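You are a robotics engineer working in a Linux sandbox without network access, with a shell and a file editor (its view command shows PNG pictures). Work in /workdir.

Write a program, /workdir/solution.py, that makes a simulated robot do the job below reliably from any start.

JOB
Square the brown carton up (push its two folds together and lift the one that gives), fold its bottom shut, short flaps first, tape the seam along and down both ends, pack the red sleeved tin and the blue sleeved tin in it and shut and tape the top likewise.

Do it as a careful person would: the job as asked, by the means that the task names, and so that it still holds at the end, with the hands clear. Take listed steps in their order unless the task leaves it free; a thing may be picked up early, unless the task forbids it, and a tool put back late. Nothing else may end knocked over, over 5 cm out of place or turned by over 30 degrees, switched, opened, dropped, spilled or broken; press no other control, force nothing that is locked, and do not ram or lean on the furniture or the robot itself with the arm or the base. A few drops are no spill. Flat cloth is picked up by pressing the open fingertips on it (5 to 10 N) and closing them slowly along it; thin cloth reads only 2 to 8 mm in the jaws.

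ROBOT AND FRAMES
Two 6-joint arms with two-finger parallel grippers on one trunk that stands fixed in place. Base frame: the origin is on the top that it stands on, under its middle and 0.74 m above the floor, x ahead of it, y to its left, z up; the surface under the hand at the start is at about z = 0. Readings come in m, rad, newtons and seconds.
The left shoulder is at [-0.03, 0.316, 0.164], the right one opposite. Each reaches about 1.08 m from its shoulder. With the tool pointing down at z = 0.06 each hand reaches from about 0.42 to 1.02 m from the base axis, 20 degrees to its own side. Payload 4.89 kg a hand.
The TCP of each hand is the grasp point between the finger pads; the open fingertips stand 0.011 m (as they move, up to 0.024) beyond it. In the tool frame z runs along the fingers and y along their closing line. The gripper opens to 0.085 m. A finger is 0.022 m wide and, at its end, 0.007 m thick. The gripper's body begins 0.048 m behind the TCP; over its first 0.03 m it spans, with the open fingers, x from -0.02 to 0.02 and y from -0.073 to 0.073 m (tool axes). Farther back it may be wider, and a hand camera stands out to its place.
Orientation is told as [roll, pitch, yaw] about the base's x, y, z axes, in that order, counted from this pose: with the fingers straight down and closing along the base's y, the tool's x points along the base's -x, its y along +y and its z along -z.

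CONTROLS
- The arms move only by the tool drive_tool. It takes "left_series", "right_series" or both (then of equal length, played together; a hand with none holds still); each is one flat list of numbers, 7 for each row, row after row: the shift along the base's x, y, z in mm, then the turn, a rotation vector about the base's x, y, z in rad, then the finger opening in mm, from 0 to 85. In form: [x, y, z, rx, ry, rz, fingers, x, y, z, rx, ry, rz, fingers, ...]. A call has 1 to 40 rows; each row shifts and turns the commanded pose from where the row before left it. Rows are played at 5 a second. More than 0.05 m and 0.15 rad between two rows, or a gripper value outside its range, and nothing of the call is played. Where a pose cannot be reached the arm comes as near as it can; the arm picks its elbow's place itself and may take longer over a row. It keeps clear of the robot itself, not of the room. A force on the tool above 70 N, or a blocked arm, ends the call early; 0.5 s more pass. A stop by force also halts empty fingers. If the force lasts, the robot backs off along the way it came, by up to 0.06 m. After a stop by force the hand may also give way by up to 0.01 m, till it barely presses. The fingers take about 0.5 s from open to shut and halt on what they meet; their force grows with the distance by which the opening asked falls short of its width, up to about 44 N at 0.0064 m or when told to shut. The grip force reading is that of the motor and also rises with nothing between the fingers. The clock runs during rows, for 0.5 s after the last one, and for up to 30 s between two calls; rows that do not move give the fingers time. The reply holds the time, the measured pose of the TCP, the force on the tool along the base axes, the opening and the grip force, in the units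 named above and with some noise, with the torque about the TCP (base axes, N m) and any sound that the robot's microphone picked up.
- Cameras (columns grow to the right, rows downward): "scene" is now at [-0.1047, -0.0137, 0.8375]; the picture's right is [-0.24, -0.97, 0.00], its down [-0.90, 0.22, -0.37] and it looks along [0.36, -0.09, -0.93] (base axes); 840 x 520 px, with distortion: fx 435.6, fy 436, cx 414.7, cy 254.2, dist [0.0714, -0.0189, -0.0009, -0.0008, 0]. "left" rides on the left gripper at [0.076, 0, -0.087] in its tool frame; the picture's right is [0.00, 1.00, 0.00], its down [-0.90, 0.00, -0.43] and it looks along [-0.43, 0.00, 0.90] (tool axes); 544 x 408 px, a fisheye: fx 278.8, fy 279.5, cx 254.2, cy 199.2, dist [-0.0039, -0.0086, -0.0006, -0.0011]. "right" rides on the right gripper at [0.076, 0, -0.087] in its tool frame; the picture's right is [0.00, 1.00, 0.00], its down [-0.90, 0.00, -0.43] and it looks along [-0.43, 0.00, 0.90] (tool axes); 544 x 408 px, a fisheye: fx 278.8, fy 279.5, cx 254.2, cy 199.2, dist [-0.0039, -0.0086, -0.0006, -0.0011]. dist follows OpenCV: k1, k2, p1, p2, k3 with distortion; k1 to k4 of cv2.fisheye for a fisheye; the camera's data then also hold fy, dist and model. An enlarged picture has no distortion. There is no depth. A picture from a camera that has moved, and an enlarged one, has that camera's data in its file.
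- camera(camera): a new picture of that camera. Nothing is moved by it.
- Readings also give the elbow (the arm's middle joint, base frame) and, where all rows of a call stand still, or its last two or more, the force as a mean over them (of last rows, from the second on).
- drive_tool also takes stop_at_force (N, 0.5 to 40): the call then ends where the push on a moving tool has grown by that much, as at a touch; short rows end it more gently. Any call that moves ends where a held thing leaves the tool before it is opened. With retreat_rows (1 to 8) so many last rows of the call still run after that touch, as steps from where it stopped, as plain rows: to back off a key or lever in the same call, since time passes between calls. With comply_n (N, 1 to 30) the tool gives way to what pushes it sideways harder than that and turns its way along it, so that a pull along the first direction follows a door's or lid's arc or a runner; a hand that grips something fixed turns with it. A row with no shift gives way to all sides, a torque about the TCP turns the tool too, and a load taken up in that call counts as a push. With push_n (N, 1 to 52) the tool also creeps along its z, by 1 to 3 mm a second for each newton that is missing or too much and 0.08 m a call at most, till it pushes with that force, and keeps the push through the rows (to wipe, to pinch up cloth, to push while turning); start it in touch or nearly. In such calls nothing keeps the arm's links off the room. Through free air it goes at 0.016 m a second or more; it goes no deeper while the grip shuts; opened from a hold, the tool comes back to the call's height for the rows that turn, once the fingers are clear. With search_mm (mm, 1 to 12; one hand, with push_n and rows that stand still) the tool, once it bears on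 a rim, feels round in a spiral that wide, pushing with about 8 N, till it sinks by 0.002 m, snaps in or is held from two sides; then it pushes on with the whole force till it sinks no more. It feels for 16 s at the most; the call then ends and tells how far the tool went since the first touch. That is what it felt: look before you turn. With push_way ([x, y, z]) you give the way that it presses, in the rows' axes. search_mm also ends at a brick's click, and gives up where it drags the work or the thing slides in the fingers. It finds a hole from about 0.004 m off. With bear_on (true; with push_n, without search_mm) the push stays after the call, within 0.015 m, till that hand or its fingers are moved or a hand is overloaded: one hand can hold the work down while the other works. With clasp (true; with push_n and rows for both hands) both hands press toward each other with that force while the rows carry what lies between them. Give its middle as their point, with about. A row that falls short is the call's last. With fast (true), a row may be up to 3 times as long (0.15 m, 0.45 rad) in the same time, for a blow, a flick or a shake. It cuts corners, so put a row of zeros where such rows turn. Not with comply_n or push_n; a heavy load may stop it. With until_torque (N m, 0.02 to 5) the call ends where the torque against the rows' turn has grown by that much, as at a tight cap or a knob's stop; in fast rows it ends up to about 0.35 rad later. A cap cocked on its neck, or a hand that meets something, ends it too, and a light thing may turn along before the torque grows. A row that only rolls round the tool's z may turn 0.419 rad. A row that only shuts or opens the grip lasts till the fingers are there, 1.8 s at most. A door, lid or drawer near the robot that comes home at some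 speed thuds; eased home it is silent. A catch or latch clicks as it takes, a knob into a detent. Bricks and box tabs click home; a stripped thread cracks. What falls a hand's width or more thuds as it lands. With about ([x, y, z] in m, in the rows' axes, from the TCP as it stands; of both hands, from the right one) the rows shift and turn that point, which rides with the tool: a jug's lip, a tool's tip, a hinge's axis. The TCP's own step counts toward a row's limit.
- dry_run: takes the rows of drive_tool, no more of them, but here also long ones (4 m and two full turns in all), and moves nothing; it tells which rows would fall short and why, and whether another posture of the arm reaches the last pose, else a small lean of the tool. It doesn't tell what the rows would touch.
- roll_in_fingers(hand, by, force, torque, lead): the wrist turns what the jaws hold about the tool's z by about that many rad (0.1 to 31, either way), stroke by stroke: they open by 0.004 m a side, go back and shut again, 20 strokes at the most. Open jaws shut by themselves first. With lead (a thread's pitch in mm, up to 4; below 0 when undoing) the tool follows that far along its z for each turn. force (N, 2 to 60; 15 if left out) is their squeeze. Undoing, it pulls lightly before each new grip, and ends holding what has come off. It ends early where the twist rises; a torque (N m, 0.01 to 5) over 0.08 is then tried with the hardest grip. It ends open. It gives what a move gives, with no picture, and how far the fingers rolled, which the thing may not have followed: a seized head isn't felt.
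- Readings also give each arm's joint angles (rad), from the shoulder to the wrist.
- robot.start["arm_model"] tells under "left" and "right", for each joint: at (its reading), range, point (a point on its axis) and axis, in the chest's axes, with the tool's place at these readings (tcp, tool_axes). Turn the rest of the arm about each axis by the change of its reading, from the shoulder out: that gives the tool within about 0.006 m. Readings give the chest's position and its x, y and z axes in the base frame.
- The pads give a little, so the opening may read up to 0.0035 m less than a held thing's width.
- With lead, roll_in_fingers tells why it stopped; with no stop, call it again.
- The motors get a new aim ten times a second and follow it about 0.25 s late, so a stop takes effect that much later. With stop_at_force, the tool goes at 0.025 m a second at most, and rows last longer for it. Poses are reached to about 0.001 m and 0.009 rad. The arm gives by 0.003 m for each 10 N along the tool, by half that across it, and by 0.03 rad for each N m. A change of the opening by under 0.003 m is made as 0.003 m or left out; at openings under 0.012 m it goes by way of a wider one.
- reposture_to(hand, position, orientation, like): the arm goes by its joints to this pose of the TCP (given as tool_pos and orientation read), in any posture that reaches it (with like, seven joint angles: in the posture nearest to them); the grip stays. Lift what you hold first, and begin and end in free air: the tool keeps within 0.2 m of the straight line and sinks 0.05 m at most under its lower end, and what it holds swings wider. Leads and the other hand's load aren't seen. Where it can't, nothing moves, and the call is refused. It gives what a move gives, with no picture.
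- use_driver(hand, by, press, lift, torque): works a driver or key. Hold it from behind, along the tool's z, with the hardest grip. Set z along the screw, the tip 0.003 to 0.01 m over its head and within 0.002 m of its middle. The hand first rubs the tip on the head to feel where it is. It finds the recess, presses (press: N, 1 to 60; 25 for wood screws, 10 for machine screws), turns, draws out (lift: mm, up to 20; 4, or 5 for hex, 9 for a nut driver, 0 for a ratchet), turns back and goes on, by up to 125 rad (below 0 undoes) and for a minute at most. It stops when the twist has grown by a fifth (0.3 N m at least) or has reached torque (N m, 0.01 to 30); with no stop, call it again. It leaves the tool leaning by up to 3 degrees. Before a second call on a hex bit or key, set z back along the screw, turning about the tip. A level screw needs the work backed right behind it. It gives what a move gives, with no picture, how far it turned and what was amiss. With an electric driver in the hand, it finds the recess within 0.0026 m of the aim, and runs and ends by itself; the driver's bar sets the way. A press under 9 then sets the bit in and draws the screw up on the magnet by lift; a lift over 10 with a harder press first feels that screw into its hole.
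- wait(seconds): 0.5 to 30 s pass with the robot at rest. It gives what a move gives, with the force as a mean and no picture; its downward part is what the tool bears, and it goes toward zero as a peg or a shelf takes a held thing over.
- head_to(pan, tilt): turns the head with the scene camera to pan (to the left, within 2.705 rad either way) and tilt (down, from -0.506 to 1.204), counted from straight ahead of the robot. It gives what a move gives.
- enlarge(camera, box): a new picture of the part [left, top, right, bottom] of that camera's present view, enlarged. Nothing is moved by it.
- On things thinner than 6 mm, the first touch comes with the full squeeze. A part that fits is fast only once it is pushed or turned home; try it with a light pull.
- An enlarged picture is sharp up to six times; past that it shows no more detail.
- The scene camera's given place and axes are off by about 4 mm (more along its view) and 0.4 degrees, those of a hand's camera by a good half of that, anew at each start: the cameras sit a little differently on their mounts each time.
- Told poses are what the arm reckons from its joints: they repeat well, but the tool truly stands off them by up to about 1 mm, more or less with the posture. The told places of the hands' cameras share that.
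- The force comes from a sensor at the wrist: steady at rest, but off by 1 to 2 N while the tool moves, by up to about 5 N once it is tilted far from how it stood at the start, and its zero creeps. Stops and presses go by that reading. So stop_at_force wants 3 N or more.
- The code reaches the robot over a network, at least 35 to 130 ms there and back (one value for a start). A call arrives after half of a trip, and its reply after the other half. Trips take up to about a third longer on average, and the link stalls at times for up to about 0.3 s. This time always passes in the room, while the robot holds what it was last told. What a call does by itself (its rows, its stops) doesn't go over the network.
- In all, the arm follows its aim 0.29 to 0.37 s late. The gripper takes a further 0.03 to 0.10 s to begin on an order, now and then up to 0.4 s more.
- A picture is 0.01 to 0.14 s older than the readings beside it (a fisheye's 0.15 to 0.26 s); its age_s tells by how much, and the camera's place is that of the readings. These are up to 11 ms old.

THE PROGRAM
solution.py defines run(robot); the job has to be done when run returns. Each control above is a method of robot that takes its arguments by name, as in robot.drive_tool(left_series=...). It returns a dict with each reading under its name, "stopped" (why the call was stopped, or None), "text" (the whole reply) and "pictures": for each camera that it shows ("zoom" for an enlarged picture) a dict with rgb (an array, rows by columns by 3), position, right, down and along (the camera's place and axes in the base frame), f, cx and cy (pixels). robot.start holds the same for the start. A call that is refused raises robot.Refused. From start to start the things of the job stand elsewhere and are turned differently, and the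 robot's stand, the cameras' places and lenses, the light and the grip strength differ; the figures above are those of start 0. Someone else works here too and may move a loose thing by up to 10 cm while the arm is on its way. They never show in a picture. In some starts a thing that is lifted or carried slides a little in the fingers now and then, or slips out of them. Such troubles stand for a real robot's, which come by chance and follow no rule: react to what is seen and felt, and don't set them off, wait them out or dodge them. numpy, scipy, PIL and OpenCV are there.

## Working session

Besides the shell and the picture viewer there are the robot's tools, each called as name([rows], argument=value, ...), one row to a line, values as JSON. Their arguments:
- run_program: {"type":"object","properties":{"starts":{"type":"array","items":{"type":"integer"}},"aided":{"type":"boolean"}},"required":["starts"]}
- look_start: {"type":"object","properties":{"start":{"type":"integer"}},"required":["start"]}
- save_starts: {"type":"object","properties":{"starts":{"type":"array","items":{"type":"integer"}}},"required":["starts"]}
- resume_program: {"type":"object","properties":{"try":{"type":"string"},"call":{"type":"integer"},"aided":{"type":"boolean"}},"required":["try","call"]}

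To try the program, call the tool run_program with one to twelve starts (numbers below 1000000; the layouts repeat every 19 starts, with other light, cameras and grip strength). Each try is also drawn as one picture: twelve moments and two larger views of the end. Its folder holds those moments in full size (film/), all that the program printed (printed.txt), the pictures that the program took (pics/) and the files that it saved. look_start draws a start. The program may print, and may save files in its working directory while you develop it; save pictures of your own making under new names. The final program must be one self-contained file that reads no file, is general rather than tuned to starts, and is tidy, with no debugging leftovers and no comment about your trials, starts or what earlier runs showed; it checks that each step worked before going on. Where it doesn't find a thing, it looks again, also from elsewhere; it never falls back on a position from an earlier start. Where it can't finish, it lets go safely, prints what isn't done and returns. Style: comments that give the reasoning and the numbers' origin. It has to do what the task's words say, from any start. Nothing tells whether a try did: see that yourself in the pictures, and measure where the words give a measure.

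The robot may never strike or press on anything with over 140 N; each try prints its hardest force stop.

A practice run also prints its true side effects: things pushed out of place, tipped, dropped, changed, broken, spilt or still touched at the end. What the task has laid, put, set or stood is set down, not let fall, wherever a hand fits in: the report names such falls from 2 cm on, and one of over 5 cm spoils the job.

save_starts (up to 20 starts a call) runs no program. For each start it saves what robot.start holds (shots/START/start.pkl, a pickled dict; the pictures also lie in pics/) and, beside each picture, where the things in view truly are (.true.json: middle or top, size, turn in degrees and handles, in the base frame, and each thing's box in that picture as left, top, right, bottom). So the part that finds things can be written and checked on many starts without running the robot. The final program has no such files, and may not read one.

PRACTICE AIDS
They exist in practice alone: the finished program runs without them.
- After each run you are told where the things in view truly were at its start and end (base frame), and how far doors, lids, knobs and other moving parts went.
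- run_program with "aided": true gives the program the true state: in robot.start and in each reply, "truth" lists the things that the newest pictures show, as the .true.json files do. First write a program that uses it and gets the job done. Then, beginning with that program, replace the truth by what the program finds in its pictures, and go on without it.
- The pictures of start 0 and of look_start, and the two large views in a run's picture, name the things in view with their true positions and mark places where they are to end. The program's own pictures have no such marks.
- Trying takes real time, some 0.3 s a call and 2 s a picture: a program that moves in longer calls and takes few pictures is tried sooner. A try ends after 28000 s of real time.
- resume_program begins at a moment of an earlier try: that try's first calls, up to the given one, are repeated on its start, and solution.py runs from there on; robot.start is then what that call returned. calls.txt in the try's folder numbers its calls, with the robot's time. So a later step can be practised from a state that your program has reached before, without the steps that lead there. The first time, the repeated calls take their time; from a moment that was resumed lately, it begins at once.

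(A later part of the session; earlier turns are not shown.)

```bash
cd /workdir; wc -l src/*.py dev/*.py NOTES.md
```

```text
   184 src/a_geo.py
   346 src/b_arm.py
    87 src/c_things.py
   406 src/d_see.py
   665 src/e_job.py
    17 dev/build.py
    14 dev/draw.py
     2 dev/kin.py
    68 dev/kmock.py
    19 dev/lay.py
    22 dev/maps.py
    48 dev/mock.py
    20 dev/mont.py
    41 dev/see.py
    84 dev/spy.py
    80 dev/stub.py
    17 dev/surv.py
     8 dev/tops.py
   334 dev/xlib.py
    28 NOTES.md
  2490 total
```

```bash
cd /workdir; cat src/a_geo.py src/c_things.py
```

```text
"""Erect a flat carton, tape its bottom, pack two tins in it, and tape its top.

Lengths are in metres, design angles in degrees, joint angles in radians. A pose is a 4 x 4 matrix
in the base frame. The file goes from geometry over the arms and the cameras to the job's steps.
"""
import re
from contextlib import contextmanager, suppress
from copy import copy
from itertools import product

import cv2
import numpy as np
from scipy.ndimage import distance_transform_edt
from scipy.optimize import least_squares
from scipy.spatial.transform import Rotation

X, Y, Z = np.eye(3)


class Trouble(Exception):
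    """A step did not do what it should have done."""


# --------------------------------------------------------------------------------------- geometry

def sin(angle):
    return np.sin(np.radians(angle))


def cos(angle):
    return np.cos(np.radians(angle))


def dot(a, b):
    return (a * b).sum(-1)


def norm(v):
    return np.linalg.norm(v, axis=-1)


def unit(v):
    return v / np.asarray(norm(v))[..., None]


def turn(axis, angle):
    return Rotation.from_rotvec(axis * np.radians(angle)).as_matrix()


def axes(z, x):
    """The rotation whose z axis is z and whose x axis is as near to x as it can be."""
    z = unit(z)
    x = unit(x - z * (x @ z))
    return np.column_stack([x, np.cross(z, x), z])


def pose(point, rotation=np.eye(3)):
    result = np.eye(4)
    result[:3, :3], result[:3, 3] = rotation, point
    return result


def on_table(x, y, yaw):
    return pose([x, y, 0], turn(Z, yaw))


def table_place(frame):
    """x, y and yaw of a pose."""
    return np.array([frame[0, 3], frame[1, 3], np.degrees(np.arctan2(frame[1, 0], frame[0, 0]))])


def placed(local, point, rotation):
    """The pose with this rotation that has its own point `local` at `point`."""
    return pose(point - rotation @ local, rotation)


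def raised(frame, height):
    return pose(Z * height) @ frame


def drawn_back(tool, distance):
    return tool @ pose(-Z * distance)


def inverse(frame):
    return np.linalg.inv(frame)


def apply(frames, points):
    """Points (n x 3, or one) given in one pose or in a stack of poses, in the base frame."""
    points = np.asarray(points, float)
    origin = frames[..., None, :3, 3] if points.ndim > 1 else frames[..., :3, 3]
    return points @ np.swapaxes(frames[..., :3, :3], -1, -2) + origin


def twist(a, b):
    return Rotation.from_matrix(b[:3, :3] @ a[:3, :3].T).as_rotvec()


def apart(a, b):
    """Distance and angle (rad) between two poses."""
    return norm(b[:3, 3] - a[:3, 3]), norm(twist(a, b))


def blend(a, b, share):
    return pose(a[:3, 3] + (b[:3, 3] - a[:3, 3]) * share,
                Rotation.from_rotvec(twist(a, b) * share).as_matrix() @ a[:3, :3])


def wrapped(angle, period=360):
    return (angle + period / 2) % period - period / 2


def sweep(first, last, step):
    """Both ends and even steps of at most `step` between them."""
    return np.linspace(first, last, int(np.ceil(abs(last - first) / step)) + 1)


def segment_distance(a, b, c, d):
    """Least distance between the segments a-b and c-d."""
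    u, v, w = b - a, d - c, a - c
    uu, uv, vv, uw, vw = dot(u, u) + 1e-12, dot(u, v), dot(v, v) + 1e-12, dot(u, w), dot(v, w)
    s = np.clip((uv * vw - vv * uw) / (uu * vv - uv * uv + 1e-14), 0, 1)
    t = np.clip((uv * s + vw) / vv, 0, 1)
    s = np.clip((uv * t - uw) / uu, 0, 1)
    return norm(w + s[..., None] * u - t[..., None] * v)


def block_distance(points, frame, half):
    """Distance of points from a block given by its middle's pose and half sizes; below 0 inside."""
    outside = np.abs((points - frame[:3, 3]) @ frame[:3, :3]) - half
    return norm(np.maximum(outside, 0)) + np.minimum(outside.max(-1), 0)


def ball_distance(balls, others):
    """For each set of balls (n x k x 4: centre, radius), its least distance from the other balls."""
    flat, others = balls.reshape(-1, 4), others.reshape(-1, 4)
    a, b = flat[:, :3], others[:, :3]
    gaps = np.sqrt(np.maximum(dot(a, a)[:, None] + dot(b, b) - 2 * a @ b.T, 0)) - others[:, 3]
    return (gaps.min(1) - flat[:, 3]).reshape(len(balls), -1).min(1)


def find_path(clearance, start, goal, spread, margin):
    """Corners of a path between two points of a configuration space, by two random trees.

    clearance maps points to the room left there. The path keeps `margin`, except near its ends,
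    which may be tighter; `spread` is the scale of each coordinate.
    """
    ends = clearance(np.array([start, goal]))

    def length(step):
        return norm(step / spread)

    def is_free(a, b):
        points = np.linspace(a, b, int(length(b - a) / 0.05) + 2)
        ramp = np.minimum(ends[0] + 0.02 * length(points - start), ends[1] + 0.02 * length(points - goal))
        return (clearance(points) > np.minimum(margin, ramp - 0.002)).all()

    def nearest(tree, point):
        return tree[length(np.array([branch[-1] for branch in tree]) - point).argmin()]

    if is_free(start, goal):
        return [start, goal]
    chance = np.random.default_rng(0)
    trees = [[start]], [[goal]]
    for count in range(3000):
        grown, other = trees[count % 2], trees[1 - count % 2]
        point = start + (goal - start) * chance.random() + chance.normal(0, spread)
        branch = nearest(grown, point)
        point = branch[-1] + (point - branch[-1]) * min(1, 0.7 / length(point - branch[-1]))
        if not is_free(branch[-1], point):
            continue
        grown.append(branch + [point])
        rest = nearest(other, point)
        if is_free(point, rest[-1]):
            path = (grown[-1] + rest[::-1])[::-1 if count % 2 else 1]
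            corners, at = [start], 0
            while at < len(path) - 1:
                at = next(k for k in range(len(path) - 1, at, -1) if k == at + 1 or is_free(path[at], path[k]))
                corners.append(path[at])
            return corners
    raise Trouble("no free way")


# ----------------------------------------------------------------------------------------- things

# The carton: 0.2 x 0.15 x 0.1 m inside, of 4 mm card, its flaps hinged at the card's inner face.
CARD, FLAP = 0.004, 0.075
INNER = np.array([0.1, 0.075, 0.05])   # half sizes
OUTER = INNER + CARD
# Lying flat, its frame is at the middle of the wide wall that lies on the table, x towards the fold
# that gives and y towards its top. The other fold stays on the table.
FIXED_FOLD, GIVING_FOLD, FLAT_HALF_WIDTH = -0.1, 0.25, INNER[2] + FLAP
FLAT_MIDDLE = (FIXED_FOLD + GIVING_FOLD) / 2

# A tin's frame is on the table under its middle, x along it.
TIN = np.array([0.0585, 0.0285, 0.021])   # half sizes
TINS = "red tin", "blue tin"

# The tape gun lies on its side. Its frame is on the table under the middle of its outline, x to the
# nose, y to the roll's side.
ROLLER, ROLLER_RADIUS = np.array([0.141, -0.05, 0.029]), 0.0125
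HANDLE_LINE, HANDLE_WIDTH = -0.018, 0.022
GUN_BALLS = np.array(
    [[0.141, -0.05, z, 0.0135] for z in (0.012, 0.029, 0.046)] + [[0.115, -0.035, z, 0.02] for z in (0.018, 0.04)]
    + [[0.085, -0.025, 0.029, 0.034], [-0.015, -0.025, 0.025, 0.033]]
    + [[0.033 + 0.028 * cos(a), 0.0095 + 0.028 * sin(a), 0.029, 0.033] for a in range(0, 360, 60)]
    + [[x, HANDLE_LINE, 0.029, 0.018] for x in np.arange(-0.14, -0.03, 0.025)])
TIN_BALLS = np.array([[x, y, TIN[2], 0.024] for x in (-0.04, 0, 0.04) for y in (-0.01, 0.01)])

# Blocks of the loose things: middle and half sizes.
BLOCKS = {"gun": [([0.033, 0.0095, 0.029], [0.05, 0.05, 0.029]), ([0.11, -0.035, 0.029], [0.045, 0.028, 0.029]),
                  ([-0.085, HANDLE_LINE, 0.027], [0.068, 0.012, 0.02])],
          "carton": [([FLAT_MIDDLE, 0, 0.006], [0.175, FLAT_HALF_WIDTH, 0.006])],
          **{name: [(TIN[2] * Z, TIN)] for name in TINS}}


def blocks_of(name, place):
    return [(place @ pose(middle), np.array(half)) for middle, half in BLOCKS[name]]


def load_of(name, grip):
    """A held thing as balls in the tool frame; `grip` is the tool's pose in the thing's frame."""
    balls = GUN_BALLS if name == "gun" else TIN_BALLS
    return np.column_stack([apply(inverse(grip), balls[:, :3]), balls[:, 3]])


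def footprint(x_from, x_to, half_width):
    """A rectangle on the table as a grid of points (balls without size)."""
    return np.array([[x, y, 0.005, 0] for x in sweep(x_from, x_to, 0.025) for y in sweep(-half_width, half_width, 0.025)])


class Box:
    """The squared carton. Its frame is at the middle of its walls, x along the seams, z to its top."""

    def __init__(self, frame, shut=()):
        self.shut = shut   # the ends that are taped: -1 the bottom, 1 the top
        self.low, self.high = (end * (OUTER + Z * (0 if end in shut else FLAP - CARD)) for end in (-1, 1))
        self.frame = raised(frame, -self.lowest(frame))

    def lowest(self, frame):
        return apply(frame, list(product(*zip(self.low, self.high))))[:, 2].min()

    def ground(self):
        """The frame on the table under it with x along the seam, pointing away from the robot or to its left."""
        x, y, yaw = table_place(self.frame)
        return on_table(x, y, 45 + wrapped(yaw - 45, 180))

    def top(self):
        """Height of the upper long flaps' outside once they are shut."""
        return self.frame[2, 3] + OUTER[2]

    def solid(self):
        return [(self.frame @ pose((self.low + self.high) / 2), (self.high - self.low) / 2)]

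    def walls(self):
        """Blocks for the box standing open at the top, with all its upper flaps up."""
        height = (self.top() - CARD + FLAP) / 2
        return [(self.ground() @ pose(side * axis * (OUTER - CARD / 2) + Z * height),
                 OUTER * (X + Y - axis) + axis * CARD / 2 + Z * height) for axis in (X, Y) for side in (1, -1)]

    def body(self, *extras):
        """Blocks for the standing box up to its shut upper flaps, and more given in its ground frame."""
        parts = [(Z * self.top() / 2, OUTER * (X + Y) + Z * self.top() / 2), *extras]
        return [(self.ground() @ pose(middle), np.array(half)) for middle, half in parts]

    def roofed(self):
        """Blocks for the standing box with its upper long flaps sprung back half way."""
        return self.body(([0, 0, self.top()], [INNER[0], 0.04, 0.05]))
```

```bash
cd /workdir; cat src/b_arm.py
```

```text
# ------------------------------------------------------------------------------------------- arms

SHUT, OPEN = 0.0, 0.085
NO_LOAD = np.zeros((0, 4))
TOOL_DOWN = np.diag([-1.0, 1.0, -1.0])   # the tool's axes where roll, pitch and yaw read zero

# The right arm's lengths and ranges, as in the robot's arm_model; the left one is its mirror image.
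SHOULDER = np.array([0.06, -0.42, 0.164])
UPPER_ARM, FOREARM, SIDE_STEP, WRIST, HAND = 0.425, 0.392, 0.134, 0.1, 0.242
JOINT_LOW = np.array([-2.967, -1.658, 0.035, -1.152, 0.25, -3.054])   # 5th: off the wrist's singularity
JOINT_HIGH = np.array([2.967, 1.955, 2.862, 4.765, 2.89, 3.054])
FOLDED_BACK = np.array([0.1, -0.8, 1.9, 1.6, 2.1, 0.0])   # out of the scene camera's view of the table

# An arm as capsules: base, shoulder, upper arm, elbow, forearm, three wrist parts, the gripper's
# links, its fingertips, the camera and the block opposite it. Against the room each is a row of balls.
RADII = np.array([0.06, 0.06, 0.05, 0.055, 0.038, 0.04, 0.04, 0.04, 0.024, 0.012, 0.02, 0.026])
LINKS, FINGERS = 8, 9
BALL_COUNTS = [2, 2, 8, 3, 9, 4, 4, 4, 5, 4, 2, 1]
BALL_PART = np.repeat(np.arange(len(RADII)), BALL_COUNTS)
BALL_SHARE = np.concatenate([np.linspace(0, 1, count) for count in BALL_COUNTS])[:, None]
# Parts that can meet, with the gap at which the controller starts to hold them apart.
PAIR_A, PAIR_B, PAIR_GAP = map(np.array, zip(
    *[(a, b, 0.036 if a < LINKS else 0.032 if a == LINKS else 0.022) for a in range(5, 12) for b in range(3)],
    *[(a, b, 0.03) for a in range(7, 12) for b in (3, 4)], (4, 0, 0.03), (4, 1, 0.03)))
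# The head's post, its foot and its bracket, as capsules.
POST_FROM = np.array([[0, 0, 0.1], [0, 0, 0], [0.05, 0, 0.09]])
POST_TO = np.array([[-0.12, 0, 0.8], [0, 0, 0.05], [-0.06, 0, 0.09]])
POST_RADII = np.array([0.03, 0.055, 0.03])
MOUNTS = [(pose(foot * (X + Y)), np.array([half, half, 0.02]))   # where the post and the arms stand on the table
          for foot, half in ((0 * Z, 0.05), (SHOULDER, 0.06), (SHOULDER * [1, -1, 1], 0.06))]


def fingertip(rotation, opening, towards):
    """In the tool frame, the point of the fingertips that lies farthest in a direction."""
    reach = np.interp(opening, [0, 0.03, 0.05, 0.07, 0.085], [0.024, 0.0236, 0.0215, 0.017, 0.011])
    corners = np.array([[x, side * (opening / 2 + y), reach]
                        for x in (-0.011, 0.011) for y in (0, 0.007) for side in (1, -1)])
    along = corners @ rotation.T @ towards
    return corners[along > along.max() - 1e-4].mean(0)


def touching(point, rotation, opening, towards):
    """The tool pose whose fingertips, pushing in a direction, just touch a point."""
    return placed(fingertip(rotation, opening, towards), point, rotation)


def leaning(away, lean, camera):
    """A hand that comes from above, its wrist leant in the direction `away`, its camera on one side."""
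    return axes(-Z * cos(lean) - away * sin(lean), camera)


class Arm:
    """One arm: its geometry, its last readings and what it was last told."""

    def __init__(self, side):
        self.side = side
        self.mirror = np.diag([1, -1 if side == "left" else 1, 1, 1.0])
        self.aim = None             # the commanded pose; rows are steps from it
        self.opening = OPEN
        self.engaged = False        # True while it has to stay where it is
        self.load = NO_LOAD         # what the hand holds, as balls in the tool frame

    def read(self, reply):
        def reading(name):
            return np.array(reply[f"{self.side}_{name}"])

        self.tool = pose(reading("tool_pos"), Rotation.from_euler("xyz", reading("orientation")).as_matrix() @ TOOL_DOWN)
        self.joints = np.delete(reading("joint angles"), 2)   # the third of the seven is a dummy
        self.force, self.torque, self.width = reading("wrist_force"), reading("wrist_torque"), reading("grip_width")

    def solve(self, tools):
        """Joint angles for tool poses (elbow up, wrist unflipped), and which of the poses are in reach."""
        tools = self.mirror @ tools @ self.mirror
        x, z = tools[..., :3, 0], tools[..., :3, 2]
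        wrist = tools[..., :3, 3] - HAND * z - SHOULDER
        radius = norm(wrist[..., :2])
        pan = wrapped(np.arctan2(wrist[..., 1], wrist[..., 0]) - np.arcsin(np.minimum(SIDE_STEP / radius, 1)), 2 * np.pi)
        ahead = np.stack([np.cos(pan), np.sin(pan), 0 * pan], -1)
        bend = np.arccos(np.clip(dot(z, np.cross(Z, ahead)), -1, 1))
        pitch = np.arctan2(-dot(z, ahead), -z[..., 2])
        link = ahead * np.cos(pitch)[..., None] - Z * np.sin(pitch)[..., None]
        out, up = dot(wrist - WRIST * link, ahead), (wrist - WRIST * link)[..., 2]
        cosine = (out ** 2 + up ** 2 - UPPER_ARM ** 2 - FOREARM ** 2) / (2 * UPPER_ARM * FOREARM)
        elbow = np.arccos(np.clip(cosine, -1, 1))
        lift = np.arctan2(out, up) - np.arctan2(FOREARM * np.sin(elbow), UPPER_ARM + FOREARM * np.cos(elbow))
        middle = (JOINT_LOW[3] + JOINT_HIGH[3]) / 2
        nod = middle + wrapped(lift + elbow - pitch - middle, 2 * np.pi)
        roll = np.arctan2(dot(np.cross(x, link), z), -dot(link, x))
        return np.stack([pan, lift, elbow, nod, bend, roll], -1), (radius > SIDE_STEP) & (np.abs(cosine) < 1)

    def shape(self, joints, opening=OPEN):
        """The tool poses at these joint angles, and both ends of each capsule."""
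        pan, lift, elbow, nod, bend, roll = (joints[..., k, None] for k in range(6))
        ahead = X * np.cos(pan) + Y * np.sin(pan)
        aside = np.cross(Z, ahead)
        upper = Z * np.cos(lift) + ahead * np.sin(lift)
        fore = Z * np.cos(lift + elbow) + ahead * np.sin(lift + elbow)
        pitch = lift + elbow - nod
        link = ahead * np.cos(pitch) - Z * np.sin(pitch)
        z = aside * np.cos(bend) - (Z * np.cos(pitch) + ahead * np.sin(pitch)) * np.sin(bend)
        x = -link * np.cos(roll) - np.cross(z, link) * np.sin(roll)
        base = SHOULDER + 0 * ahead
        knee = base + 0.007 * aside + UPPER_ARM * upper
        first = knee + FOREARM * fore
        second = first + (SIDE_STEP - 0.007) * aside
        third = second + WRIST * link
        tools = np.zeros(joints.shape[:-1] + (4, 4))
        tools[..., :3, :], tools[..., 3, 3] = np.stack([x, np.cross(z, x), z, third + HAND * z], -1), 1
        tip = opening / 2 + 0.003
        capsules = [(base - 0.1 * Z, base + 0.02 * Z), (base + 0.038 * aside, base + 0.158 * aside),
                    (base + 0.138 * aside, base + 0.138 * aside + 0.4 * upper),
                    (knee + 0.02 * aside, knee + 0.14 * aside), (knee + 0.01 * fore, knee + 0.39 * fore),
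                    (first - 0.02 * aside, first + 0.12 * aside), (second - 0.01 * link, second + 0.11 * link),
                    (third - 0.02 * z, third + 0.11 * z)]
        capsules += [(apply(tools, a), apply(tools, b)) for a, b in (
            ([0, -0.05, -0.05], [0, 0.05, -0.05]), ([0, -tip, 0.002], [0, tip, 0.002]),
            ([0.05, 0, -0.112], [0.083, 0, -0.1]), ([-0.04, 0, -0.103], [-0.04, 0, -0.103]))]
        starts, ends = (np.stack(points, -2) @ self.mirror[:3, :3] for points in zip(*capsules))
        return self.mirror @ tools @ self.mirror, starts, ends

    def body(self, joints, opening, load):
        """The arm with its load as balls, and its room from its own parts, the post and its joints' ends."""
        tools, a, b = self.shape(joints, opening)
        own = segment_distance(a[..., PAIR_A, :], b[..., PAIR_A, :], a[..., PAIR_B, :], b[..., PAIR_B, :])
        own = (own - RADII[PAIR_A] - RADII[PAIR_B] - PAIR_GAP).min(-1)
        centres = np.concatenate([a[..., BALL_PART, :] * (1 - BALL_SHARE) + b[..., BALL_PART, :] * BALL_SHARE,
                                  apply(tools, load[:, :3])], -2)
        radii = np.concatenate([RADII[BALL_PART], load[:, 3]]) + 0 * centres[..., 0]
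        post = segment_distance(centres[..., None, :], centres[..., None, :], POST_FROM, POST_TO) - POST_RADII
        limits = np.minimum(joints - JOINT_LOW, JOINT_HIGH - joints).min(-1) * 0.2   # 0.05 rad counts as 1 cm
        # The gaps between own parts already hold the controller's margin, so 0 there is as good as 1 cm.
        room = np.minimum(np.minimum(own + 0.01, limits), (post.min(-1) - radii).min(-1))
        return np.concatenate([centres, radii[..., None]], -1), room

    def balls(self):
        return self.body(self.joints, self.width, self.load)[0]


class Move:
    """One way to do something with one hand: the tool's poses, and whatever names that way."""

    def __init__(self, poses, way=None):
        self.poses, self.way = list(poses), way
        self.arm = self.opening = self.balls = self.room = None   # known once it has been rated


MAP_LOW, MAP_STEP, MAP_SHAPE = np.array([-0.2, -1.2]), 0.005, (190, 380)   # the table map's corner, cell, x by y
CLUTTER_HEIGHT = 0.06   # other things on the bench, leaflets apart, are no taller
PLENTY = 0.02           # more room than this makes a move no better


class Cell:
    """Both arms in their room: chooses among moves, finds ways and drives."""

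    def __init__(self, robot):
        self.robot = robot
        self.left, self.right = self.arms = Arm("left"), Arm("right")
        self.blocks = {"mounts": MOUNTS}      # by name, lists of (pose, half sizes) to keep clear of
        self.clutter = np.zeros(MAP_SHAPE)    # each map cell's distance from anything but bare table
        self.heard = ""
        self.note(robot.start)
        for arm in self.arms:
            arm.aim = arm.tool

    def note(self, reply):
        for arm in self.arms:
            arm.read(reply)
        self.heard += str(reply.get("heard") or "")

    def other(self, arm):
        return self.right if arm is self.left else self.left

    def room_at(self, balls, skip=()):
        """Each ball's room from the clutter and from all blocks but those named."""
        centres = balls[..., :3]
        cell = np.clip(np.rint((centres[..., :2] - MAP_LOW) / MAP_STEP).astype(int), 0, np.array(MAP_SHAPE) - 1)
        room = np.hypot(self.clutter[cell[..., 0], cell[..., 1]], np.maximum(centres[..., 2] - CLUTTER_HEIGHT, 0))
        for name, blocks in self.blocks.items():
            for block in () if name in skip else blocks:
                room = np.minimum(room, block_distance(centres, *block))
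        return room - balls[..., 3]

    def arm_room(self, arm, joints, opening, load, work=None):
        """An arm's balls and least room at these joint angles; its gripper and load may touch `work`."""
        balls, own = arm.body(joints, opening, load)
        part = np.concatenate([BALL_PART, np.full(len(load), FINGERS)])
        room = self.room_at(balls, [work])
        room = np.where(part == FINGERS, room + 0.01, np.minimum(room, balls[..., 2] - balls[..., 3] + 0.01))
        for block in self.blocks.get(work, ()):   # the work's place is known well, so less room will do
            near = block_distance(balls[..., :3], *block) - balls[..., 3] + 0.01
            room = np.where((part == LINKS) | (part == FINGERS), room, np.minimum(room, near))
        return balls, np.minimum(own, room[..., part > 1].min(-1))   # base and shoulder cannot give way

    def rate(self, arm, moves, opening, load=NO_LOAD, work=None, beside=None):
        """Note each move's least room and the arm's balls along it, and return the rooms.

        `beside` are the other arm's balls meanwhile; without them it counts as folded back.
        """
        if not moves:
            return np.zeros(0)
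        joints, reached = arm.solve(np.array([move.poses for move in moves]))
        balls, room = self.arm_room(arm, joints, opening, load, work)
        smooth = np.abs(np.diff(joints, axis=1)).max((1, 2), initial=0) < 2.5   # no joint has to go round
        room = np.where(reached.all(1) & smooth, room.min(1), -1)
        beside = self.other(arm).body(FOLDED_BACK, OPEN, NO_LOAD)[0] if beside is None else beside
        if len(beside) and (room > 0).any():
            room[room > 0] = np.minimum(room[room > 0], ball_distance(balls[room > 0], beside) - 0.005)
        for move, move.balls, move.room in zip(moves, balls, room):
            move.arm, move.opening = arm, opening
        return room

    @staticmethod
    def merit(room):
        """Room counts up to PLENTY; earlier moves in a list are liked a little better."""
        return np.where(room > 0, np.minimum(room, PLENTY) - np.linspace(0, 0.006, len(room)), -np.inf)

    def choose(self, arm, moves, opening, load=NO_LOAD, work=None, beside=None):
        """The roomiest of the moves."""
        room = self.rate(arm, moves, opening, load, work, beside)
        if not (room > 0).any():
            raise Trouble(f"the {arm.side} arm has no room to work on the {work}")
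        return moves[self.merit(room).argmax()]

    def choose_pair(self, left_moves, left_opening, right_moves, right_opening, work):
        """The roomiest pair of moves for both hands at once."""
        left_merit = self.merit(self.rate(self.left, left_moves, left_opening, work=work, beside=NO_LOAD))
        right_room = self.rate(self.right, right_moves, right_opening, work=work, beside=NO_LOAD)
        rights = [move for move in right_moves if move.room > 0]
        best, pair = -np.inf, None
        for k in np.argsort(-left_merit)[:12] if rights else ():
            room = np.minimum(right_room[right_room > 0], left_moves[k].room)
            room = np.minimum(room, ball_distance(np.array([move.balls for move in rights]), left_moves[k].balls) - 0.005)
            merit = self.merit(room) - 0.006 * k / len(left_moves)
            if merit.max() > best:
                best, pair, least = merit.max(), (left_moves[k], rights[merit.argmax()]), room[merit.argmax()]
        if pair is None:
            raise Trouble(f"the arms have no room to work on the {work} together")
        pair[0].room = pair[1].room = least
        return pair

    def drive(self, paths, step=0.045, swing=0.14, guard=None, settle=False):
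        """Take hands through lists of poses in step, at most `step` m and `swing` rad a row.

        With `guard` (N) an unexpected touch ends the move. `settle` ends it with still rows, so
        that the force is read as a mean.
        """
        rows = {arm: [arm.aim] for arm in paths}
        for k in range(max(map(len, paths.values()))):
            goals = {arm: path[min(k, len(path) - 1)] for arm, path in paths.items()}
            count = int(max((apart(rows[arm][-1], goal) / np.array([step, swing])).max()
                            for arm, goal in goals.items()) - 1e-6) + 1
            for arm, goal in goals.items():
                rows[arm] += [blend(rows[arm][-1], goal, (n + 1) / count) for n in range(count)]
        series = {}
        for arm, poses in rows.items():
            poses += poses[-1:] * 3 * settle
            series[arm] = np.array([[*(b[:3, 3] - a[:3, 3]) * 1000, *twist(a, b), arm.opening * 1000]
                                    for a, b in zip(poses, poses[1:])])
        for first in range(0, max(map(len, series.values())), 40):
            call = {f"{arm.side}_series": part[first:first + 40].ravel().tolist() for arm, part in series.items()}
            reply = self.robot.drive_tool(**call, **({"stop_at_force": guard} if guard else {}))
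            self.note(reply)
            for arm, poses in rows.items():
                arm.aim = poses[min(first + 40, len(poses) - 1)]
                if reply["stopped"] or f"{arm.side} hand out of reach" in reply["text"]:
                    arm.aim = arm.tool   # after either, the controller goes on from where the tool is
                if apart(arm.aim, arm.tool)[0] > 0.02:
                    raise Trouble(f"the {arm.side} arm fell short")
            if "left the tool" in str(reply["stopped"]) and not any(len(arm.load) for arm in paths):
                # Card that both fingers only pushed on can count as held; that is no reason to stop.
                row = first + int(re.search(r"row (\d+)", reply["stopped"])[1])
                return self.drive({arm: poses[row:] for arm, poses in rows.items()}, step, swing, guard, settle)
            if reply["stopped"]:
                raise Trouble(f"a move was stopped ({reply['stopped']})")

    def grip(self, arm, opening):
        arm.opening = opening
        self.drive({arm: [arm.aim]}, settle=True)

    def wait(self, seconds):
        self.note(self.robot.wait(seconds=seconds))

    def press(self, arm, direction, force, give, unloaded):
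        """Creep until the tool pushes with `force` N; it yields by `give` m per N; `unloaded` reads as none."""
        for _ in range(8):
            missing = force - (unloaded - arm.force) @ direction
            if abs(missing) < 0.7 + 0.1 * force:
                return
            self.drive({arm: [pose(direction * np.clip(missing * give, -0.006, 0.006)) @ arm.aim]}, 0.003, settle=True)
        raise Trouble(f"the {arm.side} hand found nothing to press on")

    def way_to(self, arm, goal, opening):
        """Tool poses that take an arm through free air to the joint angles `goal`."""
        other = self.other(arm).balls()

        def clearance(joints):
            balls, room = self.arm_room(arm, joints, max(opening, arm.width), arm.load)
            # A wrist over its own base would leave the first joint's angle open for the controller.
            reach = (UPPER_ARM * np.sin(joints[:, 1]) + FOREARM * np.sin(joints[:, 1] + joints[:, 2])
                     + WRIST * np.cos(joints[:, 1] + joints[:, 2] - joints[:, 3]))
            return np.min([room, ball_distance(balls, other) - 0.01, reach - 0.05], 0)

        if clearance(goal[None])[0] < -0.012:
            raise Trouble(f"the {arm.side} arm's goal is not free")
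        corners = find_path(clearance, arm.joints, goal, np.full(6, 0.7), 0.018)
        poses = [arm.tool]
        for a, b in zip(corners, corners[1:]):
            fine = arm.shape(np.linspace(a, b, int(np.abs(b - a).max() / 0.01) + 2))[0]
            for this, following in zip(fine, fine[1:]):
                if (apart(poses[-1], following) > np.array([0.044, 0.135])).any():
                    poses.append(this)
            poses += [fine[-1]] * 2   # a still row keeps the arm from cutting the corner
        return poses[1:]

    def travel(self, arm, goal, opening=None):
        """Go through free air to a tool pose; an idle other arm makes way first."""
        if not self.other(arm).engaged:
            self.fold_back(self.other(arm))
        arm.opening = arm.opening if opening is None else opening
        poses = self.way_to(arm, arm.solve(goal)[0], arm.opening)
        # Counting the rows from where the tool is, rather than from its aim, cancels the arm's sag.
        arm.aim = arm.tool
        self.drive({arm: poses[:-1] + [goal]})
        arm.aim = arm.tool

    def begin(self, *moves):
        """Bring the hands to the first poses of their moves."""
        for move in moves:
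            self.travel(move.arm, move.poses[0], move.opening)
            move.arm.engaged = True
        for move in moves:
            move.arm.engaged = False

    def play(self, moves, first, last, *pace, **options):
        """Drive the poses from `first` up to `last` of one move, or of two together."""
        self.drive({move.arm: move.poses[first:last] for move in moves}, *pace, **options)

    def fold_back(self, *arms):
        """Take arms out of the way and out of the scene camera's view."""
        for arm in sorted(arms, key=lambda arm: -arm.tool[2, 3]):
            if np.abs(arm.joints - FOLDED_BACK)[:5].max() > 0.1:
                poses = self.way_to(arm, FOLDED_BACK, arm.opening)
                arm.aim = arm.tool
                self.drive({arm: poses})
```

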